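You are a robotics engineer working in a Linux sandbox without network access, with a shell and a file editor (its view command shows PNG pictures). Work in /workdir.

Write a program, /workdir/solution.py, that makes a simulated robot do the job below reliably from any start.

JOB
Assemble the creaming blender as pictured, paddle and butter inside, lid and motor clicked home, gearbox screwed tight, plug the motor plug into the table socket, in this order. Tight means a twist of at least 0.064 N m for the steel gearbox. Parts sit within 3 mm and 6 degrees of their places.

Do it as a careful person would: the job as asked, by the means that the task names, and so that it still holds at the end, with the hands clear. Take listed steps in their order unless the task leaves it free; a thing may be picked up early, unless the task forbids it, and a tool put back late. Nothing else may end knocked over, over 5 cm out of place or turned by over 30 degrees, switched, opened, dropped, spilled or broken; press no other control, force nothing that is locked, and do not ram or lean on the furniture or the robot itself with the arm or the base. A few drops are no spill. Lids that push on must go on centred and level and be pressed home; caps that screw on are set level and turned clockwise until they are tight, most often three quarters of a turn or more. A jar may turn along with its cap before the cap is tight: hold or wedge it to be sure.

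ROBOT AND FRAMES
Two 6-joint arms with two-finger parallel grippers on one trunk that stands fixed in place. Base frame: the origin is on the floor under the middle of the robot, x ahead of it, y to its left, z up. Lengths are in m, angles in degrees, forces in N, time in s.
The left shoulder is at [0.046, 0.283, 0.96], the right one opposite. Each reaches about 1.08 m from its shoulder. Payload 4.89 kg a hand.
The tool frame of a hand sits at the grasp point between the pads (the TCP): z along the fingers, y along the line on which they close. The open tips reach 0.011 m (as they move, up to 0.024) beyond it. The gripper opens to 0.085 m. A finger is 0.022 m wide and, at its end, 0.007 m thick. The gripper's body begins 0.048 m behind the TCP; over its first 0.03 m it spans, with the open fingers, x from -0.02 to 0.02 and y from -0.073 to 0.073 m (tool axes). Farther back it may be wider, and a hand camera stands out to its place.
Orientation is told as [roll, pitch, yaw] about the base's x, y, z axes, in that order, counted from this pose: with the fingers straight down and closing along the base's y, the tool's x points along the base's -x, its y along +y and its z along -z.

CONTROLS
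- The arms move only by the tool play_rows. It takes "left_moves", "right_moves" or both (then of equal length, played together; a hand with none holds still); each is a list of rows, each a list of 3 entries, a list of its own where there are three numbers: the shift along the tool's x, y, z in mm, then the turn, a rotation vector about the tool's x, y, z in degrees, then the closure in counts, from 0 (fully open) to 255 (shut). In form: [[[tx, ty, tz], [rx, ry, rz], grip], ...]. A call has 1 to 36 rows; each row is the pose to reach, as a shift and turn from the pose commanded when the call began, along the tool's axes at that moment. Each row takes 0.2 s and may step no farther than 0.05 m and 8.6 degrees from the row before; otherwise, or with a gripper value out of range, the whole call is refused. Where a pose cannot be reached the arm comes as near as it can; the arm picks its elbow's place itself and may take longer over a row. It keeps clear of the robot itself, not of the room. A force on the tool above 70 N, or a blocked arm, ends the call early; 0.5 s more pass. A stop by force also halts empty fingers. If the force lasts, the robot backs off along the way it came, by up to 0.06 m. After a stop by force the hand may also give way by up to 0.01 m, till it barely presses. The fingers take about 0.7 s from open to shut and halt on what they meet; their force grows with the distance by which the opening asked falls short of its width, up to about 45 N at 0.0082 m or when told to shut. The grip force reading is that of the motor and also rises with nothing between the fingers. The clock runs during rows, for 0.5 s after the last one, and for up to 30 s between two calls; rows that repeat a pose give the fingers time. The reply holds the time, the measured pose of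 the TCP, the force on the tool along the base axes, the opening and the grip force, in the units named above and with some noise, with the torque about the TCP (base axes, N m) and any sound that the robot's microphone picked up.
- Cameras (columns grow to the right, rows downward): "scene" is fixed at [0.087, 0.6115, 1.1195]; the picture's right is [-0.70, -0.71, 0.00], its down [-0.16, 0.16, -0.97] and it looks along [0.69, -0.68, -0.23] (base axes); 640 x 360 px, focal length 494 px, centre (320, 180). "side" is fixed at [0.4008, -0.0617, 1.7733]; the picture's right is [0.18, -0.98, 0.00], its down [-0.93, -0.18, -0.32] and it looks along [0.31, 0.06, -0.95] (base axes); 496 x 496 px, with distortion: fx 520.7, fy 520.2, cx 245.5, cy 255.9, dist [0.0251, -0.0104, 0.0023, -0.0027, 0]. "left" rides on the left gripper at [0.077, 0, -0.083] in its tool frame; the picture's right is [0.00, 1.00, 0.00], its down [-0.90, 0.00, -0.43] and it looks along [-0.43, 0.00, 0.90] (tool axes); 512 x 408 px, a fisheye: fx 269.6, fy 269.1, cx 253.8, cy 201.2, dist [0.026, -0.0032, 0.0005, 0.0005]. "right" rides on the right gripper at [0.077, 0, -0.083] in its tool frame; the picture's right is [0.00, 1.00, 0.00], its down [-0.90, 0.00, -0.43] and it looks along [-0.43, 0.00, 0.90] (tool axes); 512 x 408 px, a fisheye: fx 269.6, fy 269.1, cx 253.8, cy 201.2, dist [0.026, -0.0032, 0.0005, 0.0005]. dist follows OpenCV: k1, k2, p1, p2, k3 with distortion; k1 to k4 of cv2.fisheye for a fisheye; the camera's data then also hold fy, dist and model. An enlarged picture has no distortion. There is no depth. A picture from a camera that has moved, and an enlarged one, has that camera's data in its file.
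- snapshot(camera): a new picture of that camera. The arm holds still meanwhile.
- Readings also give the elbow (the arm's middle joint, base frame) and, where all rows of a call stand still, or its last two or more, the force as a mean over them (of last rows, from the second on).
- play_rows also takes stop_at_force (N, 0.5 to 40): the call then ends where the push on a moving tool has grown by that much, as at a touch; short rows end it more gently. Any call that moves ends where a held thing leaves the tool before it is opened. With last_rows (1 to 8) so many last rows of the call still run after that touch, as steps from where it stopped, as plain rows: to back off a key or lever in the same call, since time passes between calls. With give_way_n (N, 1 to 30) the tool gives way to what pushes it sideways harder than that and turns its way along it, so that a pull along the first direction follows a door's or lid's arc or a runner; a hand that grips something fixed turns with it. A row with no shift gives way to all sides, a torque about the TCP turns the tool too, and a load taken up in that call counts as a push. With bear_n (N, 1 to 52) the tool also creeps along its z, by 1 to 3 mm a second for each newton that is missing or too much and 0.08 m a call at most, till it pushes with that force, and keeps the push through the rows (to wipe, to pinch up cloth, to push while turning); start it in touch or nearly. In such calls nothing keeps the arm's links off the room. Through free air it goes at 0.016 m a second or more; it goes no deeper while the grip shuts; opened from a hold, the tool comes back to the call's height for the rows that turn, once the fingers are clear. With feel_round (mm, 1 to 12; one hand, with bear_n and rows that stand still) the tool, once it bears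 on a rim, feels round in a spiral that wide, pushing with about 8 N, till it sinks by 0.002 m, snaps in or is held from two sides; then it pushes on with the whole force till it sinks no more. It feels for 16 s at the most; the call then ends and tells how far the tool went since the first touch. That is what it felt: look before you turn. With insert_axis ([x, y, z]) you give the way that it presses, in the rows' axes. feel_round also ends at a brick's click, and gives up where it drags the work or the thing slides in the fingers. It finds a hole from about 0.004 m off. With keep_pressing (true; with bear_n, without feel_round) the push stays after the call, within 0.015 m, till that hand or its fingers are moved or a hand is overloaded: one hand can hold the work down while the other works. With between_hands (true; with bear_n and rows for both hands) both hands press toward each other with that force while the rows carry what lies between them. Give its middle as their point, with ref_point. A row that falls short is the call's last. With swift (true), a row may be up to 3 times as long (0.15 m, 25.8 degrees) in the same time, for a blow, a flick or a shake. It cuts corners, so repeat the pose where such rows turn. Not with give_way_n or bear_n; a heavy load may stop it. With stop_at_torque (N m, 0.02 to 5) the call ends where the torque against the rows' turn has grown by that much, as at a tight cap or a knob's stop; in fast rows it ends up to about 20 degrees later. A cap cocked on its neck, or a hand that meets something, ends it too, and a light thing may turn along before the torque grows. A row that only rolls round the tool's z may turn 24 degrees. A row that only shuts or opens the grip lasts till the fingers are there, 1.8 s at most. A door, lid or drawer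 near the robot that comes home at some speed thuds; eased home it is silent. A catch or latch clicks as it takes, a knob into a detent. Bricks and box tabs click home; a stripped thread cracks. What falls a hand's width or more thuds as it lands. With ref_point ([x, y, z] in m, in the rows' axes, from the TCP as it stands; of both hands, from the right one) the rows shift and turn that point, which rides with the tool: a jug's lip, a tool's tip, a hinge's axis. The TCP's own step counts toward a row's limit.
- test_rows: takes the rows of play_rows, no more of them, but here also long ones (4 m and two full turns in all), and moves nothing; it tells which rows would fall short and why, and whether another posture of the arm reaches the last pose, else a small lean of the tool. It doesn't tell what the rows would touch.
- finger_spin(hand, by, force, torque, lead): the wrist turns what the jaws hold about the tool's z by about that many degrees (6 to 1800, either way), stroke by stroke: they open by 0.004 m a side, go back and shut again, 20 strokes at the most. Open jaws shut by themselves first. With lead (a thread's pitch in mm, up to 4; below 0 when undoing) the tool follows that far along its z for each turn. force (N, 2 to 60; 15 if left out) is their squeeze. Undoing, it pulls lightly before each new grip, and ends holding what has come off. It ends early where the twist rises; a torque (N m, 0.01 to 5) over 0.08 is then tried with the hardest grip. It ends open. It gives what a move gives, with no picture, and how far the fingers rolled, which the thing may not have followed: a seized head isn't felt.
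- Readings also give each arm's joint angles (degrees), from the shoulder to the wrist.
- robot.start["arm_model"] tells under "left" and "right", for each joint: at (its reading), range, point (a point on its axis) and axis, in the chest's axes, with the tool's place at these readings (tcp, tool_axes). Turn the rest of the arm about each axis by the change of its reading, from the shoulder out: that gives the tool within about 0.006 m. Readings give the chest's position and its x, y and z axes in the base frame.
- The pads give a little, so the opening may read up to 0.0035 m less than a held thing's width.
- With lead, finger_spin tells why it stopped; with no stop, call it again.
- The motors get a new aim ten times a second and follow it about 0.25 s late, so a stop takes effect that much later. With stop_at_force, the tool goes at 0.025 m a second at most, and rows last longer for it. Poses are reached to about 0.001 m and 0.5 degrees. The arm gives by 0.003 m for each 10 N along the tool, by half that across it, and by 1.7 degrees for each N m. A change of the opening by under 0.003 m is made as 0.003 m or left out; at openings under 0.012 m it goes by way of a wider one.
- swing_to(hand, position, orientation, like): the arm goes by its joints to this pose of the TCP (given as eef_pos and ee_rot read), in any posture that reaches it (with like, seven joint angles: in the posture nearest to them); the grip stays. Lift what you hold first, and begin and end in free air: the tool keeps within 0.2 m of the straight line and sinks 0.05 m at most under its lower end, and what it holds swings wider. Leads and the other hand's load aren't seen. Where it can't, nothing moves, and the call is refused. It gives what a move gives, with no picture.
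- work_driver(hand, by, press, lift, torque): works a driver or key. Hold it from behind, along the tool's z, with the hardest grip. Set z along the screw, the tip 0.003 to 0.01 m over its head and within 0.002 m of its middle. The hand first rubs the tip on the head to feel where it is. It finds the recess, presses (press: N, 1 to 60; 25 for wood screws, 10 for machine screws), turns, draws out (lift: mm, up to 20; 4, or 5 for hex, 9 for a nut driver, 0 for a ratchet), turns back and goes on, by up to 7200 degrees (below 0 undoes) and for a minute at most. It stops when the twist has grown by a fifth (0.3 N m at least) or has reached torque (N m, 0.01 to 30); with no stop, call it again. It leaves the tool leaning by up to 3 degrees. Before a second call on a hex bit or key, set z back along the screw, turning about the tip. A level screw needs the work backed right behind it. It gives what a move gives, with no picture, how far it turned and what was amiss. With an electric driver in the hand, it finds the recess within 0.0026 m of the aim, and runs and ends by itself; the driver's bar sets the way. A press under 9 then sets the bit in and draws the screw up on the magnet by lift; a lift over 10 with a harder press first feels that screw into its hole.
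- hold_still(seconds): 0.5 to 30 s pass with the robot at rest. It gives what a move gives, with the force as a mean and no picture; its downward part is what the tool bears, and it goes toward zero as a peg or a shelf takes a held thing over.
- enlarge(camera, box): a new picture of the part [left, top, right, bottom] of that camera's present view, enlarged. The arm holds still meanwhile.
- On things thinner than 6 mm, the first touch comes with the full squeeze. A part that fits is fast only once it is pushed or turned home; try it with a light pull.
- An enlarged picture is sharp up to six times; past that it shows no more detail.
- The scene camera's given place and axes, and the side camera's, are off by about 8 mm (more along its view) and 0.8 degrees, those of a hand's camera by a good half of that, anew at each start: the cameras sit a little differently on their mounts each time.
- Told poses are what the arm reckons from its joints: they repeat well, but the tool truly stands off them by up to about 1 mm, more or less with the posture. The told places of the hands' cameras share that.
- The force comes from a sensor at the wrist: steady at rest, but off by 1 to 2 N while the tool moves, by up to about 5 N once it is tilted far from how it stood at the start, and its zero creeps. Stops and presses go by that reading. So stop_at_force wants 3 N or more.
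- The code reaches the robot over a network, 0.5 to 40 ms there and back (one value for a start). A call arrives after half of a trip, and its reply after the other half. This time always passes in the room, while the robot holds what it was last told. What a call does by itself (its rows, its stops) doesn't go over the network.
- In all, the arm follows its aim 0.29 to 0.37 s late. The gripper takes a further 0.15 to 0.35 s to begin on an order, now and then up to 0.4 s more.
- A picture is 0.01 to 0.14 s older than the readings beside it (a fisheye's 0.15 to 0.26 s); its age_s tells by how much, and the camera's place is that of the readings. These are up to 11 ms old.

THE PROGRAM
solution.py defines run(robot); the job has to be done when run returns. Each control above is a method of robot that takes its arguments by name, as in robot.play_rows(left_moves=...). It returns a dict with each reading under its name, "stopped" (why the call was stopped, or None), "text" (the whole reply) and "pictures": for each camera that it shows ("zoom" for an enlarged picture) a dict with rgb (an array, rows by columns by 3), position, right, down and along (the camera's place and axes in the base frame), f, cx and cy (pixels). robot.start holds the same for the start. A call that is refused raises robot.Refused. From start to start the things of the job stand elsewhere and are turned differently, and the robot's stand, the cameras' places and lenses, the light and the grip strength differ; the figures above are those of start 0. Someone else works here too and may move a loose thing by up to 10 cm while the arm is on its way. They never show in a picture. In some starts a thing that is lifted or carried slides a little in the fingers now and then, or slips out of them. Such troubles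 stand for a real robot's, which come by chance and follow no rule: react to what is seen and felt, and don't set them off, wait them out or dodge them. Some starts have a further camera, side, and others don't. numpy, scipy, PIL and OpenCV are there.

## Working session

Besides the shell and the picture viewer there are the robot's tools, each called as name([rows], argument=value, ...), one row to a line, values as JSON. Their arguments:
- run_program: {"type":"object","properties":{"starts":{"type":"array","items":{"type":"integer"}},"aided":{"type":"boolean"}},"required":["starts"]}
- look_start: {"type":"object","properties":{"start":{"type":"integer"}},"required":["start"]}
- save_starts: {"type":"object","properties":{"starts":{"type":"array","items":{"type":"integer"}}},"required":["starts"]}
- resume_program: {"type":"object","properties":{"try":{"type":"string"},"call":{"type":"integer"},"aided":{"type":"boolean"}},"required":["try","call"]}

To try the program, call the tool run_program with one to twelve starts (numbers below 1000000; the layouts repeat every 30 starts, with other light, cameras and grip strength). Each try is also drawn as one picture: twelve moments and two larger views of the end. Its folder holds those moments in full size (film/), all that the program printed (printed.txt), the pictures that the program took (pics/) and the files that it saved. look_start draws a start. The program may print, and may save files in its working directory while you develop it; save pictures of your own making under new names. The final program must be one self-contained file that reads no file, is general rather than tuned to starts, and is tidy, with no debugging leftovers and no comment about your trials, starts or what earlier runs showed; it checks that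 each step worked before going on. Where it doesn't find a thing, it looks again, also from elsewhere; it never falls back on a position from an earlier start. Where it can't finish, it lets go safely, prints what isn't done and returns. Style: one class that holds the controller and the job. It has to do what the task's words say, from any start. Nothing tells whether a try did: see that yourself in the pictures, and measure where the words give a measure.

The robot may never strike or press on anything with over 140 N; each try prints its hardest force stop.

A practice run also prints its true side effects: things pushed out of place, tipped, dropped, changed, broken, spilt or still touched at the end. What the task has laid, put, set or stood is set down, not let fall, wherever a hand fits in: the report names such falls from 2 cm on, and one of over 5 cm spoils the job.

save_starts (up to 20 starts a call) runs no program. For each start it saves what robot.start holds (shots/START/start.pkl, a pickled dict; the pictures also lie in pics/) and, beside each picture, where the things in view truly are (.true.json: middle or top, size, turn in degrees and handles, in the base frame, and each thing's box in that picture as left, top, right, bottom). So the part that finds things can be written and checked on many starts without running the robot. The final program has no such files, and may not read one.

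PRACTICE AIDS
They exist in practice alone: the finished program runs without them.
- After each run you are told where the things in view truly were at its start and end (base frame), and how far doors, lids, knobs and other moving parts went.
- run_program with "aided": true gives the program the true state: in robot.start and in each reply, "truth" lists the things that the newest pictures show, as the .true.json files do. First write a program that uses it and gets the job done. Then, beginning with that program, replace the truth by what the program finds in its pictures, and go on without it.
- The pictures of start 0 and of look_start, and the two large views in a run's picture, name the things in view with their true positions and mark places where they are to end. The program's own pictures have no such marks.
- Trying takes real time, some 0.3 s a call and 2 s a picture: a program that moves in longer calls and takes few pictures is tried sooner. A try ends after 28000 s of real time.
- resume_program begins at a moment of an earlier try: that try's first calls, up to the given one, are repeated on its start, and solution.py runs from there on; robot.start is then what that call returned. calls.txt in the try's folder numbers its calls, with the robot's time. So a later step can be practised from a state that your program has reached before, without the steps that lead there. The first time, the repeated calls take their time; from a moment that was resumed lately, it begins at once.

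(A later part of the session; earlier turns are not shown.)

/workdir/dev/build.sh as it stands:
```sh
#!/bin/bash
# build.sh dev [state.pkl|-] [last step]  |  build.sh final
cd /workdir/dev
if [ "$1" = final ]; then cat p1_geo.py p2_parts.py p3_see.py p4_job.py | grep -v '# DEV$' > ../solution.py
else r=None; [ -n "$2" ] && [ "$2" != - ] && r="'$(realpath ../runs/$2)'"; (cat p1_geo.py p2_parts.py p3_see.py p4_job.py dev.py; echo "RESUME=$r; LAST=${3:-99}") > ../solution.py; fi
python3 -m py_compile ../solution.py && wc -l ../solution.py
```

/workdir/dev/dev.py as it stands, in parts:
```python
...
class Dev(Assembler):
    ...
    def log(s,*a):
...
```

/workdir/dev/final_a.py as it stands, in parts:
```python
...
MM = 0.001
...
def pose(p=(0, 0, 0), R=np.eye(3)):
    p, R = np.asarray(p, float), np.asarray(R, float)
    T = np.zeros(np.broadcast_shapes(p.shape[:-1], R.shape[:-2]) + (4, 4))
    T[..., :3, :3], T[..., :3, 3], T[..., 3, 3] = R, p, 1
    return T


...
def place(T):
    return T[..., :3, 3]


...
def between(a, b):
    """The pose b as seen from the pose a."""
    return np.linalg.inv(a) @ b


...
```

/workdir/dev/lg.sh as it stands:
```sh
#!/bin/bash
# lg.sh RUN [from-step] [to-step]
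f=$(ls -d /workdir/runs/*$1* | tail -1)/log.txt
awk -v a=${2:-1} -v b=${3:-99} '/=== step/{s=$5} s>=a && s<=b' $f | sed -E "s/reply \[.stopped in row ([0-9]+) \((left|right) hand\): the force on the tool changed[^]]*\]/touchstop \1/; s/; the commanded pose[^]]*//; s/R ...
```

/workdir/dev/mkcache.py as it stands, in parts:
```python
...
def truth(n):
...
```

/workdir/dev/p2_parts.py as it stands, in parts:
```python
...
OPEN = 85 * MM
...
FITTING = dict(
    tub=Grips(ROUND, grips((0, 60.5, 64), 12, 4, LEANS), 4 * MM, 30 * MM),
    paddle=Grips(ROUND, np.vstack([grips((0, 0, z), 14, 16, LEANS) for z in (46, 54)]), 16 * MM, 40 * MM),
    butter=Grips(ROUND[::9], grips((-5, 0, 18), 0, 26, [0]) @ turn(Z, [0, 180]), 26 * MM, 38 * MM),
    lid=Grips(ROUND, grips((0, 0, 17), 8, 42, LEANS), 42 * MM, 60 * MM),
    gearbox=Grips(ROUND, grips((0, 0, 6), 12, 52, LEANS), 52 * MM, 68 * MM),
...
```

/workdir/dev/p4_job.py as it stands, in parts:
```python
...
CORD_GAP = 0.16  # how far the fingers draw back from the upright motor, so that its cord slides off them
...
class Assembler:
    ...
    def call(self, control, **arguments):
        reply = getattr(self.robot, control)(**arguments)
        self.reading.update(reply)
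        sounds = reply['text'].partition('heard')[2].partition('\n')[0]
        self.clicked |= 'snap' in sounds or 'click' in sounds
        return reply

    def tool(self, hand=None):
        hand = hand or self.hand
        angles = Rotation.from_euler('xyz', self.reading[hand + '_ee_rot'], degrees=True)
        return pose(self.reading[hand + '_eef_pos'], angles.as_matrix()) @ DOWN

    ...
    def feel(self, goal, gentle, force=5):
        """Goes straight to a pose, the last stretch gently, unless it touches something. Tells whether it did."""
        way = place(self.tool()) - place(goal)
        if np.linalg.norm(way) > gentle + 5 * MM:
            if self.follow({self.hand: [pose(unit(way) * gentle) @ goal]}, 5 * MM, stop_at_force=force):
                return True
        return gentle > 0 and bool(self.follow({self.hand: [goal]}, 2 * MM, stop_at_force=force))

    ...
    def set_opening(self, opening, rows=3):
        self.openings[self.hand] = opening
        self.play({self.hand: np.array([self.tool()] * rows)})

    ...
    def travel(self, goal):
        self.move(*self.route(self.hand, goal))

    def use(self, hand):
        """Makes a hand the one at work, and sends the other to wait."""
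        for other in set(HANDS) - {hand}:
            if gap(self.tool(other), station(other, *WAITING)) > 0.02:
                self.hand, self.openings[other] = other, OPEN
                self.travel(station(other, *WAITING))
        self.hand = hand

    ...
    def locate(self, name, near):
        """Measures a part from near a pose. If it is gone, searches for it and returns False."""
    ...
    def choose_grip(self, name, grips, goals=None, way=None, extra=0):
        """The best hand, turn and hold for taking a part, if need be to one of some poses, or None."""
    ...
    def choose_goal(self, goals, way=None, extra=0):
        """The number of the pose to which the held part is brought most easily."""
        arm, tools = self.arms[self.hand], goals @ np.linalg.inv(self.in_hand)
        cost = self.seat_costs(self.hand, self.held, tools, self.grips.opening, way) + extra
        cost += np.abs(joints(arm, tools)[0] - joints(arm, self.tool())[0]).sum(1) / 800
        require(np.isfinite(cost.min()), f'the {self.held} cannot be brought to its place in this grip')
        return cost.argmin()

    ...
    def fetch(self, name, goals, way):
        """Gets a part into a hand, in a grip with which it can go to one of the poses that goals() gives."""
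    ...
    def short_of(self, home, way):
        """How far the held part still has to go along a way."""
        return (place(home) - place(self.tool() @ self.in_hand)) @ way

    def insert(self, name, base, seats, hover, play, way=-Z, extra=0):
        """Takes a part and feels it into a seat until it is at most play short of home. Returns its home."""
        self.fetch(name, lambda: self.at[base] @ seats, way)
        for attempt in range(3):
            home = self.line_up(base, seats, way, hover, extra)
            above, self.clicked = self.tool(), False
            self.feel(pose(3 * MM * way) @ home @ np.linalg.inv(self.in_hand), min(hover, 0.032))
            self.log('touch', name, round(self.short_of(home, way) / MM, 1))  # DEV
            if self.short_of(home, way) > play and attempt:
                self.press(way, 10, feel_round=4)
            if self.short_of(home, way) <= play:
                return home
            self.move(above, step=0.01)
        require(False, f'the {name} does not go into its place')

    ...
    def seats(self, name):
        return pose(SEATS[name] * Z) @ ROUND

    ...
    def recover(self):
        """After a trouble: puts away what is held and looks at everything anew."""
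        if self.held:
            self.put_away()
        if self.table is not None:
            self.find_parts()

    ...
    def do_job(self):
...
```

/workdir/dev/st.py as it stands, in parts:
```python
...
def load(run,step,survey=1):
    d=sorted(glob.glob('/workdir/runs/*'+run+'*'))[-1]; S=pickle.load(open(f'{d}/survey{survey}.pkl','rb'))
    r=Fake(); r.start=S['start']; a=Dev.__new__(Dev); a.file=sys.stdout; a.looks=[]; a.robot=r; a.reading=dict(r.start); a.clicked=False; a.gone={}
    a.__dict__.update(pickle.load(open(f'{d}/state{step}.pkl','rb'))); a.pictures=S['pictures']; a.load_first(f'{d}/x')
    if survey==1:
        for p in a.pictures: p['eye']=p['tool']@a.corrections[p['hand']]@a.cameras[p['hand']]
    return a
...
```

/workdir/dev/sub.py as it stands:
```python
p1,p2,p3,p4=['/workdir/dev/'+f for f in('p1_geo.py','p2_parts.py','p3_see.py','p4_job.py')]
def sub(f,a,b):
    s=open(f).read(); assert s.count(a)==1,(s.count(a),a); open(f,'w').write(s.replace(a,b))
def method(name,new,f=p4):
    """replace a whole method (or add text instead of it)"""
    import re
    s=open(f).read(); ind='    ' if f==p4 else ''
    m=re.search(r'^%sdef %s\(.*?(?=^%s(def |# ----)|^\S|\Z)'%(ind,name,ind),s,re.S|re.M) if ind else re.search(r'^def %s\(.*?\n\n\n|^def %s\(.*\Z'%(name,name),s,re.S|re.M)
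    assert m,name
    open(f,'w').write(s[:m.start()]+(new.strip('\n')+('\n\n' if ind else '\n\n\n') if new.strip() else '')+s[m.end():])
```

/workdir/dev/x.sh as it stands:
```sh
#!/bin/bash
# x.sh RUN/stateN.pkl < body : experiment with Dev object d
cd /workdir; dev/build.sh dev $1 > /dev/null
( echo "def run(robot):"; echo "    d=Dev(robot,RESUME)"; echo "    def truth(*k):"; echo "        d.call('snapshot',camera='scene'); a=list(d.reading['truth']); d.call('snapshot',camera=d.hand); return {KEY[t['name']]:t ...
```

run_program(starts=[1076,1020,1021,1023,1025,1026,1027,1029,1034,1035], aided=true)

```text
start 1076: the program ran to its end; ended at 384 s after 191 calls; force stops 0; side effects: none; picture: runs/037_start1076/film.png
truly, at the start (base frame, m): round creaming tub middle [0.7, -0.03, 0.782], turned 15.0 degrees; creaming paddle middle [0.75, 0.122, 0.786], turned 60.0 degrees; butter cube middle [0.643, 0.187, 0.757], turned -73.0 degrees; butter cube middle [0.654, 0.134, 0.757], turned -82.0 degrees; creaming tub lid middle [0.897, 0.284, 0.757], turned -59.0 degrees; steel gearbox middle [0.826, -0.005, 0.763], turned -87.0 degrees; blender motor middle [0.945, 0.006, 0.765], turned -138.0 degrees; motor plug middle [0.697, -0.18, 0.749], turned -90.0 degrees; table socket middle [0.846, -0.245, 0.784], turned -90.0 degrees; butter plate middle [0.648, 0.16, 0.744], turned -78.0 degrees; brownie middle [0.73, 0.38, 0.752], turned -96.0 degrees; motor cord middle [0.817, -0.172, 0.756]
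truly, at the end (base frame, m): round creaming tub middle [0.7, -0.031, 0.782], turned 12.0 degrees; creaming paddle middle [0.7, -0.031, 0.792], turned 46.0 degrees; butter cube middle [0.72, -0.049, 0.759], turned -43.0 degrees; butter cube middle [0.68, -0.013, 0.759], turned 46.0 degrees; creaming tub lid middle [0.7, -0.031, 0.832], turned -82.0 degrees; steel gearbox middle [0.7, -0.031, 0.852], turned 116.0 degrees; blender motor middle [0.7, -0.031, 0.954], turned 138.0 degrees; motor plug middle [0.827, -0.245, 0.784], turned -90.0 degrees; table socket middle [0.846, -0.245, 0.784], turned -90.0 degrees; pink cake box right front ear middle [0.661, 0.551, 0.741], turned to -0.0 degrees (shut 90.0, open 0.0); brownie middle [0.73, 0.38, 0.752], turned -96.0 degrees; pink cake box right inner wall middle [0.733, 0.474, 0.741], turned to 0.0 degrees (shut 90.0, open 0.0); pink cake box right wall top middle [0.733, 0.505, 0.741], turned to -0.0 degrees (shut 90.0, open 0.0); motor cord middle [0.72, -0.152, 0.838]; pink cake box right outer wall middle [0.733, 0.537, 0.741], turned to -0.0 degrees (shut 90.0, open 0.0)
truly, parts that move: pink cake box right inner wall turns from 90 (shut) to 0 (open) degrees: 0 at the start, 0 to 0 on the way, 0 at the end; pink cake box right wall top turns from 90 (shut) to 0 (open) degrees: -0 at the start, -0 to -0 on the way, -0 at the end; pink cake box right outer wall turns from 90 (shut) to 0 (open) degrees: -0 at the start, -0 to -0 on the way, -0 at the end; pink cake box right front ear turns from 90 (shut) to 0 (open) degrees: -0 at the start, -0 to -0 on the way, -0 at the end; pink cake box right back ear turns from 90 (shut) to 0 (open) degrees: 0 at the start, 0 to 0 on the way, 0 at the end; pink cake box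 right lid wing turns from 90 (shut) to 0 (open) degrees: 0 at the start, 0 to 0 on the way, 0 at the end
The blender is assembled and plugged in.

start 1020: the program ran to its end; ended at 348 s after 177 calls; force stops 0; side effects: none; picture: runs/037_start1020/film.png
truly, at the start (base frame, m): round creaming tub middle [0.766, 0.04, 0.782], turned -86.0 degrees; creaming paddle middle [0.78, 0.215, 0.786], turned -49.0 degrees; butter cube middle [0.664, 0.228, 0.757], turned -84.0 degrees; butter cube middle [0.665, 0.174, 0.757], turned -93.0 degrees; creaming tub lid middle [0.936, 0.209, 0.757], turned -83.0 degrees; steel gearbox middle [0.907, 0.041, 0.763], turned 100.0 degrees; blender motor middle [0.627, -0.147, 0.765], turned -62.0 degrees; motor plug middle [0.711, -0.225, 0.749], turned -82.0 degrees; table socket middle [0.846, -0.245, 0.784], turned -90.0 degrees; butter plate middle [0.664, 0.201, 0.744], turned -89.0 degrees; motor cord middle [0.742, -0.247, 0.751]
truly, at the end (base frame, m): round creaming tub middle [0.767, 0.04, 0.782], turned -90.0 degrees; creaming paddle middle [0.768, 0.04, 0.792], turned -65.0 degrees; butter cube middle [0.743, 0.029, 0.759], turned -156.0 degrees; butter cube middle [0.792, 0.051, 0.759], turned -65.0 degrees; creaming tub lid middle [0.767, 0.04, 0.832], turned -97.0 degrees; steel gearbox middle [0.767, 0.04, 0.852], turned -153.0 degrees; blender motor middle [0.767, 0.04, 0.954], turned -161.0 degrees; motor plug middle [0.827, -0.245, 0.784], turned -90.0 degrees; table socket middle [0.846, -0.245, 0.784], turned -90.0 degrees; pink cake box right front ear middle [0.661, 0.551, 0.741], turned to -0.0 degrees (shut 90.0, open 0.0); brownie middle [0.73, 0.38, 0.752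], turned -96.0 degrees; pink cake box right inner wall middle [0.733, 0.474, 0.741], turned to 0.0 degrees (shut 90.0, open 0.0); pink cake box right wall top middle [0.733, 0.505, 0.741], turned to -0.0 degrees (shut 90.0, open 0.0); pink cake box right outer wall middle [0.733, 0.537, 0.741], turned to -0.0 degrees (shut 90.0, open 0.0); butter plate middle [0.664, 0.201, 0.744], turned -89.0 degrees
truly, parts that move: pink cake box right inner wall turns from 90 (shut) to 0 (open) degrees: 0 at the start, 0 to 0 on the way, 0 at the end; pink cake box right wall top turns from 90 (shut) to 0 (open) degrees: -0 at the start, -0 to -0 on the way, -0 at the end; pink cake box right outer wall turns from 90 (shut) to 0 (open) degrees: -0 at the start, -0 to -0 on the way, -0 at the end; pink cake box right front ear turns from 90 (shut) to 0 (open) degrees: -0 at the start, -0 to -0 on the way, -0 at the end; pink cake box right back ear turns from 90 (shut) to 0 (open) degrees: 0 at the start, 0 to 0 on the way, 0 at the end; pink cake box right lid wing turns from 90 (shut) to 0 (open) degrees: 0 at the start, 0 to 0 on the way, 0 at the end
The blender is assembled and plugged in.

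start 1021: the program ran to its end; ended at 395 s after 199 calls; force stops 0; side effects: none; picture: runs/037_start1021/film.png
truly, at the start (base frame, m): round creaming tub middle [0.856, 0.022, 0.782], turned -78.0 degrees; creaming paddle middle [0.699, -0.113, 0.786], turned -169.0 degrees; butter cube middle [0.685, 0.258, 0.757], turned -75.0 degrees; butter cube middle [0.695, 0.205, 0.757], turned -84.0 degrees; creaming tub lid middle [0.911, 0.327, 0.757], turned 91.0 degrees; steel gearbox middle [0.812, 0.209, 0.763], turned -24.0 degrees; blender motor middle [0.684, 0.046, 0.766], turned 25.0 degrees; motor plug middle [0.697, -0.18, 0.749], turned -90.0 degrees; table socket middle [0.846, -0.245, 0.784], turned -90.0 degrees; butter plate middle [0.69, 0.232, 0.744], turned -80.0 degrees; motor cord middle [0.815, -0.224, 0.749]; brownie middle [0.73, 0.38, 0.752], turned -96.0 degrees
truly, at the end (base frame, m): round creaming tub middle [0.856, 0.024, 0.782], turned -84.0 degrees; creaming paddle middle [0.856, 0.023, 0.792], turned 154.0 degrees; butter cube middle [0.845, -0.002, 0.759], turned -114.0 degrees; butter cube middle [0.866, 0.047, 0.759], turned -25.0 degrees; creaming tub lid middle [0.856, 0.024, 0.832], turned 66.0 degrees; steel gearbox middle [0.856, 0.024, 0.852], turned 147.0 degrees; blender motor middle [0.856, 0.024, 0.954], turned 147.0 degrees; motor plug middle [0.827, -0.245, 0.784], turned -90.0 degrees; table socket middle [0.846, -0.245, 0.784], turned -90.0 degrees; pink cake box right front ear middle [0.661, 0.551, 0.741], turned to -0.0 degrees (shut 90.0, open 0.0); brownie middle [0.73, 0.38, 0.752], turned -96.0 degrees; pink cake box right inner wall middle [0.733, 0.474, 0.741], turned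 to 0.0 degrees (shut 90.0, open 0.0); pink cake box right wall top middle [0.733, 0.505, 0.741], turned to -0.0 degrees (shut 90.0, open 0.0); pink cake box right outer wall middle [0.733, 0.537, 0.741], turned to -0.0 degrees (shut 90.0, open 0.0); butter plate middle [0.69, 0.232, 0.744], turned -80.0 degrees
truly, parts that move: pink cake box right inner wall turns from 90 (shut) to 0 (open) degrees: 0 at the start, 0 to 0 on the way, 0 at the end; pink cake box right wall top turns from 90 (shut) to 0 (open) degrees: -0 at the start, -0 to -0 on the way, -0 at the end; pink cake box right outer wall turns from 90 (shut) to 0 (open) degrees: -0 at the start, -0 to -0 on the way, -0 at the end; pink cake box right front ear turns from 90 (shut) to 0 (open) degrees: -0 at the start, -0 to -0 on the way, -0 at the end; pink cake box right back ear turns from 90 (shut) to 0 (open) degrees: 0 at the start, 0 to 0 on the way, 0 at the end; pink cake box right lid wing turns from 90 (shut) to 0 (open) degrees: 0 at the start, 0 to 0 on the way, 0 at the end
Could not set the gearbox on: the fingers met something on their way to the gearbox.
The blender is assembled and plugged in.

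start 1023: the program ran to its end; ended at 352 s after 179 calls; force stops 0; side effects: none; picture: runs/037_start1023/film.png
truly, at the start (base frame, m): round creaming tub middle [0.757, -0.006, 0.782], turned 103.0 degrees; creaming paddle middle [0.824, 0.143, 0.786], turned 107.0 degrees; butter cube middle [0.671, 0.264, 0.757], turned -80.0 degrees; butter cube middle [0.676, 0.21, 0.757], turned -89.0 degrees; creaming tub lid middle [0.955, 0.232, 0.757], turned -68.0 degrees; steel gearbox middle [0.625, -0.043, 0.763], turned 136.0 degrees; blender motor middle [0.979, 0.005, 0.765], turned 120.0 degrees; motor plug middle [0.697, -0.18, 0.749], turned -90.0 degrees; table socket middle [0.846, -0.245, 0.784], turned -90.0 degrees; butter plate middle [0.673, 0.237, 0.744], turned -85.0 degrees; motor cord middle [0.826, -0.203, 0.752]; brownie middle [0.73, 0.38, 0.752], turned -96.0 degrees
truly, at the end (base frame, m): round creaming tub middle [0.758, -0.007, 0.782], turned 102.0 degrees; creaming paddle middle [0.758, -0.007, 0.792], turned 99.0 degrees; butter cube middle [0.785, -0.004, 0.759], turned 9.0 degrees; butter cube middle [0.732, -0.012, 0.759], turned 98.0 degrees; creaming tub lid middle [0.758, -0.007, 0.832], turned -89.0 degrees; steel gearbox middle [0.758, -0.007, 0.852], turned -36.0 degrees; blender motor middle [0.758, -0.007, 0.954], turned 151.0 degrees; motor plug middle [0.827, -0.245, 0.784], turned -90.0 degrees; table socket middle [0.846, -0.245, 0.784], turned -90.0 degrees; pink cake box right front ear middle [0.661, 0.551, 0.741], turned to -0.0 degrees (shut 90.0, open 0.0); brownie middle [0.73, 0.38, 0.752], turned -96.0 degrees; pink cake box right inner wall middle [0.733, 0.474, 0.741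], turned to 0.0 degrees (shut 90.0, open 0.0); butter plate middle [0.673, 0.237, 0.744], turned -85.0 degrees; pink cake box right wall top middle [0.733, 0.505, 0.741], turned to -0.0 degrees (shut 90.0, open 0.0); pink cake box right outer wall middle [0.733, 0.537, 0.741], turned to -0.0 degrees (shut 90.0, open 0.0)
truly, parts that move: pink cake box right inner wall turns from 90 (shut) to 0 (open) degrees: 0 at the start, 0 to 0 on the way, 0 at the end; pink cake box right wall top turns from 90 (shut) to 0 (open) degrees: -0 at the start, -0 to -0 on the way, -0 at the end; pink cake box right outer wall turns from 90 (shut) to 0 (open) degrees: -0 at the start, -0 to -0 on the way, -0 at the end; pink cake box right front ear turns from 90 (shut) to 0 (open) degrees: -0 at the start, -0 to -0 on the way, -0 at the end; pink cake box right back ear turns from 90 (shut) to 0 (open) degrees: 0 at the start, 0 to 0 on the way, 0 at the end; pink cake box right lid wing turns from 90 (shut) to 0 (open) degrees: 0 at the start, 0 to 0 on the way, 0 at the end
The blender is assembled and plugged in.

start 1025: the program ran to its end; ended at 399 s after 205 calls; force stops 0; side effects: none; picture: runs/037_start1025/film.png
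truly, at the start (base frame, m): round creaming tub middle [0.925, 0.031, 0.782], turned 84.0 degrees; creaming paddle middle [0.643, -0.031, 0.786], turned 83.0 degrees; butter cube middle [0.72, 0.236, 0.757], turned -80.0 degrees; butter cube middle [0.725, 0.182, 0.757], turned -89.0 degrees; creaming tub lid middle [0.856, 0.231, 0.757], turned -85.0 degrees; steel gearbox middle [0.745, -0.105, 0.763], turned 42.0 degrees; blender motor middle [0.73, 0.07, 0.766], turned 148.0 degrees; motor plug middle [0.662, -0.172, 0.749], turned -96.0 degrees; table socket middle [0.846, -0.245, 0.784], turned -90.0 degrees; brownie middle [0.73, 0.38, 0.752], turned -96.0 degrees; butter plate middle [0.722, 0.209, 0.744], turned -85.0 degrees; motor cord middle [0.755, -0.168, 0.749]; pink cake box right inner wall middle [0.733, 0.474, 0.741], turned to 0.0 degrees (shut 90.0, open 0.0); pink cake box right wall top middle [0.733, 0.505, 0.741], turned to -0.0 degrees (shut 90.0, open 0.0); pink cake box right front ear middle [0.661, 0.551, 0.741], turned to -0.0 degrees (shut 90.0, open 0.0)
truly, at the end (base frame, m): round creaming tub middle [0.825, -0.008, 0.782], turned 26.0 degrees; creaming paddle middle [0.826, -0.009, 0.792], turned 122.0 degrees; butter cube middle [0.803, -0.023, 0.759], turned -148.0 degrees; butter cube middle [0.849, 0.006, 0.759], turned -58.0 degrees; creaming tub lid middle [0.825, -0.008, 0.832], turned -107.0 degrees; steel gearbox middle [0.825, -0.008, 0.852], turned -160.0 degrees; blender motor middle [0.825, -0.008, 0.954], turned 173.0 degrees; motor plug middle [0.827, -0.245, 0.784], turned -90.0 degrees; table socket middle [0.846, -0.245, 0.784], turned -90.0 degrees; pink cake box right front ear middle [0.661, 0.551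, 0.741], turned to -0.0 degrees (shut 90.0, open 0.0); brownie middle [0.73, 0.38, 0.752], turned -96.0 degrees; pink cake box right inner wall middle [0.733, 0.474, 0.741], turned to 0.0 degrees (shut 90.0, open 0.0); pink cake box right wall top middle [0.733, 0.505, 0.741], turned to -0.0 degrees (shut 90.0, open 0.0); pink cake box right outer wall middle [0.733, 0.537, 0.741], turned to -0.0 degrees (shut 90.0, open 0.0)
truly, parts that move: pink cake box right inner wall turns from 90 (shut) to 0 (open) degrees: 0 at the start, 0 to 0 on the way, 0 at the end; pink cake box right wall top turns from 90 (shut) to 0 (open) degrees: -0 at the start, -0 to -0 on the way, -0 at the end; pink cake box right front ear turns from 90 (shut) to 0 (open) degrees: -0 at the start, -0 to -0 on the way, -0 at the end; pink cake box right outer wall turns from 90 (shut) to 0 (open) degrees: -0 at the start, -0 to -0 on the way, -0 at the end; pink cake box right back ear turns from 90 (shut) to 0 (open) degrees: 0 at the start, 0 to 0 on the way, 0 at the end; pink cake box right lid wing turns from 90 (shut) to 0 (open) degrees: 0 at the start, 0 to 0 on the way, 0 at the end
The blender is assembled and plugged in.

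start 1026: the program ran to its end; ended at 356 s after 181 calls; force stops 0; side effects: none; picture: runs/037_start1026/film.png
truly, at the start (base frame, m): round creaming tub middle [0.827, 0.026, 0.782], turned -90.0 degrees; creaming paddle middle [0.632, 0.189, 0.786], turned -59.0 degrees; butter cube middle [0.809, 0.283, 0.757], turned -120.0 degrees; butter cube middle [0.778, 0.239, 0.757], turned -129.0 degrees; creaming tub lid middle [0.962, 0.203, 0.757], turned -93.0 degrees; steel gearbox middle [0.998, 0.006, 0.763], turned 100.0 degrees; blender motor middle [0.642, -0.105, 0.766], turned 108.0 degrees; motor plug middle [0.688, -0.226, 0.749], turned -90.0 degrees; table socket middle [0.846, -0.245, 0.784], turned -90.0 degrees; motor cord middle [0.751, -0.194, 0.747]
truly, at the end (base frame, m): round creaming tub middle [0.827, 0.025, 0.782], turned -92.0 degrees; creaming paddle middle [0.827, 0.024, 0.792], turned -72.0 degrees; butter cube middle [0.802, 0.016, 0.759], turned 107.0 degrees; butter cube middle [0.851, 0.034, 0.759], turned -163.0 degrees; creaming tub lid middle [0.827, 0.025, 0.832], turned -107.0 degrees; steel gearbox middle [0.827, 0.025, 0.852], turned -83.0 degrees; blender motor middle [0.827, 0.025, 0.954], turned 164.0 degrees; motor plug middle [0.827, -0.245, 0.784], turned -90.0 degrees; table socket middle [0.846, -0.245, 0.784], turned -90.0 degrees; pink cake box right front ear middle [0.661, 0.551, 0.741], turned to -0.0 degrees (shut 90.0, open 0.0); brownie middle [0.73, 0.38, 0.752], turned -96.0 degrees; pink cake box right inner wall middle [0.733, 0.474, 0.741], turned to 0.0 degrees (shut 90.0, open 0.0); pink cake box right wall top middle [0.733, 0.505, 0.741], turned to -0.0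 degrees (shut 90.0, open 0.0); pink cake box right outer wall middle [0.733, 0.537, 0.741], turned to -0.0 degrees (shut 90.0, open 0.0)
truly, parts that move: pink cake box right inner wall turns from 90 (shut) to 0 (open) degrees: 0 at the start, 0 to 0 on the way, 0 at the end; pink cake box right wall top turns from 90 (shut) to 0 (open) degrees: -0 at the start, -0 to -0 on the way, -0 at the end; pink cake box right outer wall turns from 90 (shut) to 0 (open) degrees: -0 at the start, -0 to -0 on the way, -0 at the end; pink cake box right front ear turns from 90 (shut) to 0 (open) degrees: -0 at the start, -0 to -0 on the way, -0 at the end; pink cake box right back ear turns from 90 (shut) to 0 (open) degrees: 0 at the start, 0 to 0 on the way, 0 at the end; pink cake box right lid wing turns from 90 (shut) to 0 (open) degrees: 0 at the start, 0 to 0 on the way, 0 at the end
The blender is assembled and plugged in.

start 1027: the program ran to its end; ended at 366 s after 189 calls; force stops 0; side effects: none; picture: runs/037_start1027/film.png
truly, at the start (base frame, m): round creaming tub middle [0.81, 0.02, 0.782], turned -90.0 degrees; creaming paddle middle [0.815, 0.241, 0.786], turned 100.0 degrees; butter cube middle [0.713, 0.237, 0.757], turned -64.0 degrees; butter cube middle [0.733, 0.186, 0.757], turned -73.0 degrees; creaming tub lid middle [0.926, 0.223, 0.757], turned -86.0 degrees; steel gearbox middle [0.936, 0.065, 0.763], turned 146.0 degrees; blender motor middle [0.683, 0.018, 0.765], turned 40.0 degrees; motor plug middle [0.697, -0.18, 0.749], turned -90.0 degrees; table socket middle [0.846, -0.245, 0.784], turned -90.0 degrees; brownie middle [0.73, 0.38, 0.752], turned -96.0 degrees; butter plate middle [0.723,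 0.211, 0.744], turned -69.0 degrees; pink cake box right inner wall middle [0.733, 0.474, 0.741], turned to 0.0 degrees (shut 90.0, open 0.0); pink cake box right wall top middle [0.733, 0.505, 0.741], turned to -0.0 degrees (shut 90.0, open 0.0); pink cake box right front ear middle [0.661, 0.551, 0.741], turned to -0.0 degrees (shut 90.0, open 0.0); pink cake box right outer wall middle [0.733, 0.537, 0.741], turned to -0.0 degrees (shut 90.0, open 0.0); motor cord middle [0.798, -0.229, 0.75]
truly, at the end (base frame, m): round creaming tub middle [0.81, 0.02, 0.782], turned -90.0 degrees; creaming paddle middle [0.811, 0.02, 0.792], turned 80.0 degrees; butter cube middle [0.838, 0.015, 0.759], turned -10.0 degrees; butter cube middle [0.785, 0.025, 0.759], turned 78.0 degrees; creaming tub lid middle [0.81, 0.02, 0.832], turned -104.0 degrees; steel gearbox middle [0.81, 0.02, 0.852], turned 25.0 degrees; blender motor middle [0.81, 0.02, 0.954], turned 138.0 degrees; motor plug middle [0.827, -0.245, 0.784], turned -90.0 degrees; table socket middle [0.846, -0.245, 0.784], turned -90.0 degrees; pink cake box right front ear middle [0.661, 0.551, 0.741], turned to -0.0 degrees (shut 90.0, open 0.0); brownie middle [0.73, 0.38, 0.752], turned -96.0 degrees; pink cake box right inner wall middle [0.733, 0.474, 0.741], turned to 0.0 degrees (shut 90.0, open 0.0); pink cake box right wall top middle [0.733, 0.505, 0.741], turned to -0.0 degrees (shut 90.0, open 0.0); pink cake box right outer wall middle [0.733, 0.537, 0.741], turned to -0.0 degrees (shut 90.0, open 0.0)
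truly, parts that move: pink cake box right inner wall turns from 90 (shut) to 0 (open) degrees: 0 at the start, 0 to 0 on the way, 0 at the end; pink cake box right wall top turns from 90 (shut) to 0 (open) degrees: -0 at the start, -0 to -0 on the way, -0 at the end; pink cake box right front ear turns from 90 (shut) to 0 (open) degrees: -0 at the start, -0 to -0 on the way, -0 at the end; pink cake box right outer wall turns from 90 (shut) to 0 (open) degrees: -0 at the start, -0 to -0 on the way, -0 at the end; pink cake box right back ear turns from 90 (shut) to 0 (open) degrees: 0 at the start, 0 to 0 on the way, 0 at the end; pink cake box right lid wing turns from 90 (shut) to 0 (open) degrees: 0 at the start, 0 to 0 on the way, 0 at the end
The blender is assembled and plugged in.

start 1029: the program ran to its end; ended at 364 s after 180 calls; force stops 0; side effects: none; picture: runs/037_start1029/film.png
truly, at the start (base frame, m): round creaming tub middle [0.79, 0.077, 0.782], turned -90.0 degrees; creaming paddle middle [0.939, 0.069, 0.786], turned -106.0 degrees; butter cube middle [0.666, 0.146, 0.757], turned -89.0 degrees; butter cube middle [0.662, 0.093, 0.757], turned -98.0 degrees; creaming tub lid middle [0.925, 0.242, 0.757], turned -93.0 degrees; steel gearbox middle [0.805, -0.085, 0.763], turned -107.0 degrees; blender motor middle [0.678, -0.126, 0.766], turned -37.0 degrees; motor plug middle [0.705, -0.277, 0.749], turned -88.0 degrees; table socket middle [0.846, -0.245, 0.784], turned -90.0 degrees; butter plate middle [0.664, 0.119, 0.744], turned -94.0 degrees; motor cord middle [0.752, -0.271, 0.751]
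truly, at the end (base frame, m): round creaming tub middle [0.793, 0.076, 0.782], turned -92.0 degrees; creaming paddle middle [0.793, 0.076, 0.792], turned -111.0 degrees; butter cube middle [0.817, 0.065, 0.759], turned -23.0 degrees; butter cube middle [0.769, 0.087, 0.759], turned 68.0 degrees; creaming tub lid middle [0.793, 0.076, 0.832], turned -104.0 degrees; steel gearbox middle [0.793, 0.076, 0.852], turned 90.0 degrees; blender motor middle [0.793, 0.076, 0.954], turned -153.0 degrees; motor plug middle [0.827, -0.245, 0.784], turned -90.0 degrees; table socket middle [0.846, -0.245, 0.784], turned -90.0 degrees; pink cake box right front ear middle [0.661, 0.551, 0.741], turned to -0.0 degrees (shut 90.0, open 0.0); brownie middle [0.73, 0.38, 0.752], turned -96.0 degrees; pink cake box right inner wall middle [0.733, 0.474, 0.741], turned to 0.0 degrees (shut 90.0, open 0.0); pink cake box right wall top middle [0.733, 0.505, 0.741], turned to -0.0 degrees (shut 90.0, open 0.0); pink cake box right outer wall middle [0.733, 0.537, 0.741], turned to -0.0 degrees (shut 90.0, open 0.0)
truly, parts that move: pink cake box right inner wall turns from 90 (shut) to 0 (open) degrees: 0 at the start, 0 to 0 on the way, 0 at the end; pink cake box right wall top turns from 90 (shut) to 0 (open) degrees: -0 at the start, -0 to -0 on the way, -0 at the end; pink cake box right outer wall turns from 90 (shut) to 0 (open) degrees: -0 at the start, -0 to -0 on the way, -0 at the end; pink cake box right front ear turns from 90 (shut) to 0 (open) degrees: -0 at the start, -0 to -0 on the way, -0 at the end; pink cake box right lid wing turns from 90 (shut) to 0 (open) degrees: 0 at the start, 0 to 0 on the way, 0 at the end; pink cake box right back ear turns from 90 (shut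) to 0 (open) degrees: 0 at the start, 0 to 0 on the way, 0 at the end
The blender is assembled and plugged in.

start 1034: the program ran to its end; ended at 419 s after 211 calls; force stops 0; side effects: none; picture: runs/037_start1034/film.png
truly, at the start (base frame, m): round creaming tub middle [0.747, 0.019, 0.782], turned -6.0 degrees; creaming paddle middle [0.766, 0.184, 0.786], turned -57.0 degrees; butter cube middle [0.65, 0.251, 0.757], turned -93.0 degrees; butter cube middle [0.643, 0.197, 0.757], turned -102.0 degrees; creaming tub lid middle [0.938, 0.185, 0.757], turned 106.0 degrees; steel gearbox middle [0.624, -0.074, 0.763], turned 94.0 degrees; blender motor middle [0.93, 0.004, 0.765], turned 85.0 degrees; motor plug middle [0.688, -0.18, 0.749], turned -88.0 degrees; table socket middle [0.846, -0.245, 0.784], turned -90.0 degrees; butter plate middle [0.646, 0.224, 0.744], turned -98.0 degrees
truly, at the end (base frame, m): round creaming tub middle [0.749, 0.016, 0.782], turned -10.0 degrees; creaming paddle middle [0.75, 0.016, 0.792], turned -74.0 degrees; butter cube middle [0.723, 0.008, 0.759], turned -164.0 degrees; butter cube middle [0.775, 0.025, 0.759], turned -76.0 degrees; creaming tub lid middle [0.749, 0.016, 0.832], turned 82.0 degrees; steel gearbox middle [0.749, 0.016, 0.852], turned -80.0 degrees; blender motor middle [0.749, 0.016, 0.954], turned -139.0 degrees; motor plug middle [0.827, -0.245, 0.784], turned -91.0 degrees; table socket middle [0.846, -0.245, 0.784], turned -90.0 degrees; pink cake box right front ear middle [0.661, 0.551, 0.741], turned to -0.0 degrees (shut 90.0, open 0.0); brownie middle [0.73, 0.38, 0.752], turned -96.0 degrees; butter plate middle [0.646, 0.224, 0.744], turned -98.0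 degrees; pink cake box right inner wall middle [0.733, 0.474, 0.741], turned to 0.0 degrees (shut 90.0, open 0.0); pink cake box right wall top middle [0.733, 0.505, 0.741], turned to -0.0 degrees (shut 90.0, open 0.0); pink cake box right outer wall middle [0.733, 0.537, 0.741], turned to -0.0 degrees (shut 90.0, open 0.0)
truly, parts that move: pink cake box right inner wall turns from 90 (shut) to 0 (open) degrees: 0 at the start, 0 to 0 on the way, 0 at the end; pink cake box right wall top turns from 90 (shut) to 0 (open) degrees: -0 at the start, -0 to -0 on the way, -0 at the end; pink cake box right outer wall turns from 90 (shut) to 0 (open) degrees: -0 at the start, -0 to -0 on the way, -0 at the end; pink cake box right front ear turns from 90 (shut) to 0 (open) degrees: -0 at the start, -0 to -0 on the way, -0 at the end; pink cake box right back ear turns from 90 (shut) to 0 (open) degrees: 0 at the start, 0 to 0 on the way, 0 at the end; pink cake box right lid wing turns from 90 (shut) to 0 (open) degrees: 0 at the start, 0 to 0 on the way, 0 at the end
The blender is assembled and plugged in.

start 1035: the program ran to its end; ended at 354 s after 178 calls; force stops 0; side effects: none; picture: runs/037_start1035/film.png
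truly, at the start (base frame, m): round creaming tub middle [0.705, 0.042, 0.782], turned -87.0 degrees; creaming paddle middle [0.687, 0.309, 0.786], turned -173.0 degrees; butter cube middle [0.685, 0.216, 0.757], turned -82.0 degrees; butter cube middle [0.688, 0.162, 0.757], turned -91.0 degrees; creaming tub lid middle [0.902, 0.192, 0.757], turned -76.0 degrees; steel gearbox middle [0.731, -0.11, 0.763], turned -57.0 degrees; blender motor middle [0.988, -0.017, 0.765], turned 164.0 degrees; motor plug middle [0.697, -0.18, 0.749], turned -90.0 degrees; table socket middle [0.846, -0.245, 0.784], turned -90.0 degrees; butter plate middle [0.687, 0.189, 0.744], turned -87.0 degrees; brownie middle [0.73, 0.38, 0.752], turned -96.0 degrees; pink cake box right inner wall middle [0.733, 0.474, 0.741], turned to 0.0 degrees (shut 90.0, open 0.0)
truly, at the end (base frame, m): round creaming tub middle [0.702, 0.045, 0.782], turned -95.0 degrees; creaming paddle middle [0.702, 0.045, 0.792], turned 162.0 degrees; butter cube middle [0.695, 0.02, 0.759], turned -107.0 degrees; butter cube middle [0.71, 0.07, 0.759], turned 71.0 degrees; creaming tub lid middle [0.702, 0.045, 0.832], turned -95.0 degrees; steel gearbox middle [0.702, 0.045, 0.852], turned 104.0 degrees; blender motor middle [0.702, 0.045, 0.954], turned -139.0 degrees; motor plug middle [0.827, -0.245, 0.784], turned -90.0 degrees; table socket middle [0.846, -0.245, 0.784], turned -90.0 degrees; pink cake box right front ear middle [0.661, 0.551, 0.741], turned to -0.0 degrees (shut 90.0, open 0.0); brownie middle [0.73, 0.38, 0.752], turned -96.0 degrees; pink cake box right inner wall middle [0.733, 0.474, 0.741], turned to 0.0 degrees (shut 90.0, open 0.0); pink cake box right wall top middle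 [0.733, 0.505, 0.741], turned to -0.0 degrees (shut 90.0, open 0.0); pink cake box right outer wall middle [0.733, 0.537, 0.741], turned to -0.0 degrees (shut 90.0, open 0.0)
truly, parts that move: pink cake box right inner wall turns from 90 (shut) to 0 (open) degrees: 0 at the start, 0 to 0 on the way, 0 at the end; pink cake box right wall top turns from 90 (shut) to 0 (open) degrees: -0 at the start, -0 to -0 on the way, -0 at the end; pink cake box right outer wall turns from 90 (shut) to 0 (open) degrees: -0 at the start, -0 to -0 on the way, -0 at the end; pink cake box right front ear turns from 90 (shut) to 0 (open) degrees: -0 at the start, -0 to -0 on the way, -0 at the end; pink cake box right back ear turns from 90 (shut) to 0 (open) degrees: 0 at the start, 0 to 0 on the way, 0 at the end; pink cake box right lid wing turns from 90 (shut) to 0 (open) degrees: 0 at the start, 0 to 0 on the way, 0 at the end
The blender is assembled and plugged in.
```

```bash
cd /workdir
grep "tight route\|leant\|!!!" runs/037_*/log.txt | cut -c6-150; dev/lg.sh 037_start1021 6 6 | head -20; for r in runs/037_*; do tail -2 $r/log.txt | head -1; done | cut -c1-130;  grep -h "touch motor" runs/03[47]_*/log.txt | awk '{printf "%s ", $5}'
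```

```text
037_start1021/log.txt:#107 202s !!! RuntimeError('the fingers met something on their way to the gearbox')
#102 === step 6 set the gearbox on
#102 grip gearbox 2.01 ('left', ([5., 49., 80., 139., 87., -15.]), 10)
#104 measure gearbox q 0.69 moved [0.4 0.1 1.1] [0. 0. -0.] ERR [0.4 0 0.2] tilt 0.0/0
#106 touchstop 6 [0.6, 0.2, 1.0]
#107 !!! ('the fingers met something on their way to the gearbox')
#126 survey 12
#126 detect lid 3 [0.49 0.13 0.12] 0 0
#126 detect holder 5 [0.42 0.2 0.17 0.16] 0 0
#126 detect gearbox 7 [0.58 0.46 0.25 0.24] 0 0
#126 detect motor 3 [0.7 0.24 0.12] 1 92
#126 detect plug 4 [0.7 0.52 0.14 0.11] 2 0
#126 grip gearbox 2.02 ('left', ([9., 50., 78., 138., 86., -21.]), 10)
#128 measure gearbox q 0.71 moved [0.5 0.3 0.8] [0. 0. 0.] ERR [0. -0.7 0 ] tilt 0.0/0
#131 grasp gearbox 0.052 41.0
#132 lifted [0.6, 0.1, -1.0] [0.01, 0.09, 0.0] [0. 0. 1.]
#134 held gearbox q 0.69 moved [-0.3 -0.1 0.6] [0. 0.4 0 ] ERR [0.4 -0.4 0.4] tilt 0.3/0
#136 measure lid q 0.60 moved [-0.1 0.6 0.7] [0. 0. -0.] ERR [0.1 -0.4 -0.1] tilt 0.0/0
#138 held gearbox q 0.60 moved [0 -0.1 -0.1] [0 0.1 0. ] ERR [0.5 -0.3 0.2] tilt 0.3/1
#138 measure lid q 0.64 moved [0.5 -0.4 -0.2] [0. 0. 0.] ERR [0.6 -0.8 -0.3] tilt 0.0/0
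#141 touchstop 16 [0.6, 0.4, 1.5]
#177 348s measure motor q 0.66 moved [ 0.1  0.2 -0.7] [-0.  0. -0.] ERR [-0.   0.7 -0.4] tilt 0.0/0
#199 395s measure motor q 0.67 moved [ 1.  -0.3  0. ] [-0.  0. -0.] ERR [ 0.6 -1.   0.6] tilt 0.0/0
#179 352s measure motor q 0.62 moved [-1.  -0.3 -1.2] [ 0. -0. -0.] ERR [-0.9 -0.5 -1.4] tilt 0.0/0
#205 399s measure motor q 0.70 moved [-1.2 -0.2 -1.1] [ 0. -0.  0.] ERR [-0.9 -1.1 -0.5] tilt 0.0/0
#181 356s measure motor q 0.67 moved [ 0.1 -0.  -0.8] [ 0. -0. -0.] ERR [ 0.2 -0.1 -1. ] tilt 0.0/0
#189 366s measure motor q 0.63 moved [-2.9 -0.9 -1.8] [-0. -0. -0.] ERR [-1.1 -0.1 -1.7] tilt 0.0/0
#180 364s measure motor q 0.65 moved [-4.6 -0.5 -3.1] [ 0. -0. -0.] ERR [-2.6  0.9 -1.8] tilt 0.0/0
#211 419s measure motor q 0.73 moved [-0.4 -0.6 -0.9] [ 0. -0. -0.] ERR [-0.6  0.4 -1.8] tilt 0.0/0
#178 354s measure motor q 0.68 moved [-2.5 -0.6 -0.1] [ 0. -0. -0.] ERR [-1.   0.5 -0.4] tilt 0.0/0
#191 384s measure motor q 0.65 moved [-0.3 -0.4 -0.4] [-0.  0. -0.] ERR [-1.   0.4 -0.1] tilt 0.0/0
2.6 9.8 1.0 1.8 1.6 0.7 11.7 2.2 10.1 9.6 1.0 1.5 1.5 0.8 1.7 1.6 11.7 1.8 -0.1 4.2 1.0 1.8 
```

```bash
cd /workdir; dev/x.sh 037_start1021/state6.pkl <<'E'
g=FITTING['gearbox']
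hand,tb,hold=d.choose_grip('gearbox',g,d.at['tub']@d.seats('gearbox'),-Z)
d.use(hand); d.openings[hand]=g.opening
d.locate('gearbox',d.at['gearbox']@tb@hold@pose(-0.05*Z))
T=d.at['gearbox']@tb@hold
for k in range(3):
    d.travel(T@pose(-0.05*Z)); f0=d.reading[hand+'_force']
    s=d.feel(T,0); print(s,f0,d.reading[hand+'_force'],np.round(place(between(T,d.tool()))*1e3,1),d.reading['text'][:200] if s else '')
    d.call('snapshot',camera=hand)
print('\n'*30)
E
```

```text
(no output)
```

resume_program(try="037_start1021", call=102, aided=true)

```text
start 1021: the program ran to its end; ended at 206 s after 11 calls; force stops 0; side effects: creaming gearbox is still touched; picture: runs/038_start1021/film.png
truly, at the start (base frame, m): round creaming tub middle [0.856, 0.022, 0.782], turned -78.0 degrees; creaming paddle middle [0.699, -0.113, 0.786], turned -169.0 degrees; butter cube middle [0.685, 0.258, 0.757], turned -75.0 degrees; butter cube middle [0.695, 0.205, 0.757], turned -84.0 degrees; creaming tub lid middle [0.911, 0.327, 0.757], turned 91.0 degrees; steel gearbox middle [0.812, 0.209, 0.763], turned -24.0 degrees; blender motor middle [0.684, 0.046, 0.766], turned 25.0 degrees; motor plug middle [0.697, -0.18, 0.749], turned -90.0 degrees; table socket middle [0.846, -0.245, 0.784], turned -90.0 degrees; butter plate middle [0.69, 0.232, 0.744], turned -80.0 degrees; motor cord middle [0.815, -0.224, 0.749]; brownie middle [0.73, 0.38, 0.752], turned -96.0 degrees
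truly, at the end (base frame, m): round creaming tub middle [0.857, 0.023, 0.782], turned -80.0 degrees; creaming paddle middle [0.857, 0.023, 0.792], turned 158.0 degrees; butter cube middle [0.848, -0.003, 0.759], turned -110.0 degrees; butter cube middle [0.866, 0.047, 0.759], turned -20.0 degrees; creaming tub lid middle [0.857, 0.023, 0.832], turned 71.0 degrees; steel gearbox middle [0.801, 0.15, 0.763], turned -20.0 degrees; blender motor middle [0.684, 0.046, 0.766], turned 25.0 degrees; motor plug middle [0.697, -0.18, 0.749], turned -90.0 degrees; table socket middle [0.846, -0.245, 0.784], turned -90.0 degrees; butter plate middle [0.69, 0.232, 0.744], turned -80.0 degrees; brownie middle [0.73, 0.38, 0.752], turned -96.0 degrees; pink cake box right inner wall middle [0.733, 0.474, 0.741], turned to 0.0 degrees (shut 90.0, open 0.0); pink cake box right wall top middle [0.733, 0.505, 0.741], turned to -0.0 degrees (shut 90.0, open 0.0); pink cake box right outer wall middle [0.733, 0.537, 0.741], turned to -0.0 degrees (shut 90.0, open 0.0); pink cake box right back ear middle [0.804, 0.551, 0.741], turned to 0.0 degrees (shut 90.0, open 0.0); pink cake box right lid wing middle [0.876, 0.557, 0.741], turned to 0.0 degrees (shut 90.0, open 0.0)
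truly, parts that move: pink cake box right inner wall turns from 90 (shut) to 0 (open) degrees: 0 at the start, 0 to 0 on the way, 0 at the end; pink cake box right wall top turns from 90 (shut) to 0 (open) degrees: -0 at the start, -0 to -0 on the way, -0 at the end; pink cake box right outer wall turns from 90 (shut) to 0 (open) degrees: -0 at the start, -0 to -0 on the way, -0 at the end; pink cake box right front ear turns from 90 (shut) to 0 (open) degrees: -0 at the start, -0 to -0 on the way, -0 at the end; pink cake box right back ear turns from 90 (shut) to 0 (open) degrees: 0 at the start, 0 to 0 on the way, 0 at the end; pink cake box right lid wing turns from 90 (shut) to 0 (open) degrees: 0 at the start, 0 to 0 on the way, 0 at the end
True [0.9, 0.1, 0.1] [0.6, 0.8, 1.1] [ -0.3   0.8 -35.2] clock: 200.1
left_eef_pos: [0.806, 0.2123, 0.8028]
left_ee_rot: [-0.2, -9.7, -20.1]
left_force: [0.6, 0.8, 1.1]
left_wrist_torque: [-0.05, 0.09, -0.01]
left_width: 0.0683
left_grip_force: 0.1
left_joi
True [0.3, 0.0, -0.3] [0.6, 0.2, 1.0] [  0.7  -0.5 -35.9] clock: 203.0
left_eef_pos: [0.8045, 0.2115, 0.8033]
left_ee_rot: [0.3, -10.1, -20.2]
left_force: [0.6, 0.2, 1.0]
left_wrist_torque: [-0.01, 0.06, 0.01]
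left_width: 0.0683
left_grip_force: 0.0
left_joi
True [0.6, 0.2, -0.3] [1.0, 0.0, 0.7] [ -0.3   0.7 -35.2] clock: 205.8
left_eef_pos: [0.806, 0.2122, 0.8028]
left_ee_rot: [-0.3, -10.2, -19.6]
left_force: [1.0, 0.0, 0.7]
left_wrist_torque: [0.0, 0.1, 0.01]
left_width: 0.0683
left_grip_force: 0.3
left_joint
```

```bash
cd /workdir; cat > /tmp/q.py <<'E'
import re,glob,numpy as np,collections
D=collections.defaultdict(list)
for f in sorted(glob.glob('/workdir/runs/0[23]*/log.txt')):
    L=open(f).read().split('\n')
    for a,l in zip(L,L[1:]):
        m=re.search(r' touch (\w+)( \d)? ([-\d.]+)$',l)
        if m: D[m[1],'stopped' in a].append(float(m[3]))
for k in sorted(D): print(k,len(D[k]),np.round(np.percentile(D[k],[0,5,25,50,75,95,100]),1))
E
python3 /tmp/q.py
```

```text
('butter', False) 40 [1.4 1.5 1.7 2.  2.4 3.1 3.5]
('butter', True) 32 [ 3.   3.3  5.8  8.4 10.9 13.8 14.5]
('gearbox', True) 41 [ 2.6  3.4  3.9  4.1  4.3  8.  17.4]
('lid', True) 38 [0.6 0.7 1.  1.1 1.3 3.1 9.7]
('motor', True) 42 [-0.6  0.4  0.9  1.5  2.1 11.6 12. ]
('paddle', False) 17 [-2.  -1.4 -1.  -0.8 -0.6 -0.3 -0.2]
('paddle', True) 20 [-0.8 -0.7 -0.6 -0.4  0.   0.6  2.2]
('plug', True) 43 [10.7 12.4 13.2 13.4 14.4 16.9 17.8]
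```

```bash
cd /workdir; python3 - <<'E'
exec(open('/workdir/dev/sub.py').read())
sub(p4,"self.feel(pose(3 * MM * way) @ home @ np.linalg.inv(self.in_hand), min(hover, 0.032))","self.feel(pose(7 * MM * way) @ home @ np.linalg.inv(self.in_hand), min(hover, 0.032) + 4 * MM)")
sub(p4,"            if self.short_of(home, way) <= play:\n","            if -4 * MM < self.short_of(home, way) <= play:\n")
E
python3 -c "
import pickle
for r in ['1023','1026','1029','1020']:
  print(r,[pickle.load(open(f'runs/037_start{r}/state{k}.pkl','rb'))['calls'] for k in (5,6,8)])"
cat > /tmp/drop.txt <<'E'
name,off,h=NAME,np.array(OFF),H
seats=d.seats(name)
d.fetch(name,lambda:d.at['tub']@seats,-Z)
seat=seats[d.choose_goal(d.at['tub']@seats,-Z)]
d.travel(pose([*off,h])@d.at['tub']@seat@np.linalg.inv(d.in_hand))
d.held=None; d.set_opening(OPEN); d.call('hold_still',seconds=2)
t=truth(name,'tub'); d.log('after drop',{k:(v['centre'],v['tilt']) for k,v in t.items()})
d.call('enlarge',camera='scene',box=[200,100,520,360])
try: d.recover()
except RuntimeError as e: d.log('!!!',e)
d.last_step=d.first_step; d.do_job()
E
sed 's/NAME/"lid"/; s/OFF/(0.015,0.02)/; s/,H$/,0.06/' /tmp/drop.txt | dev/x.sh 037_start1023/state5.pkl
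```

```text
1023 [82, 102, 132]
1026 [82, 102, 131]
1029 [81, 102, 132]
1020 [80, 100, 129]
```

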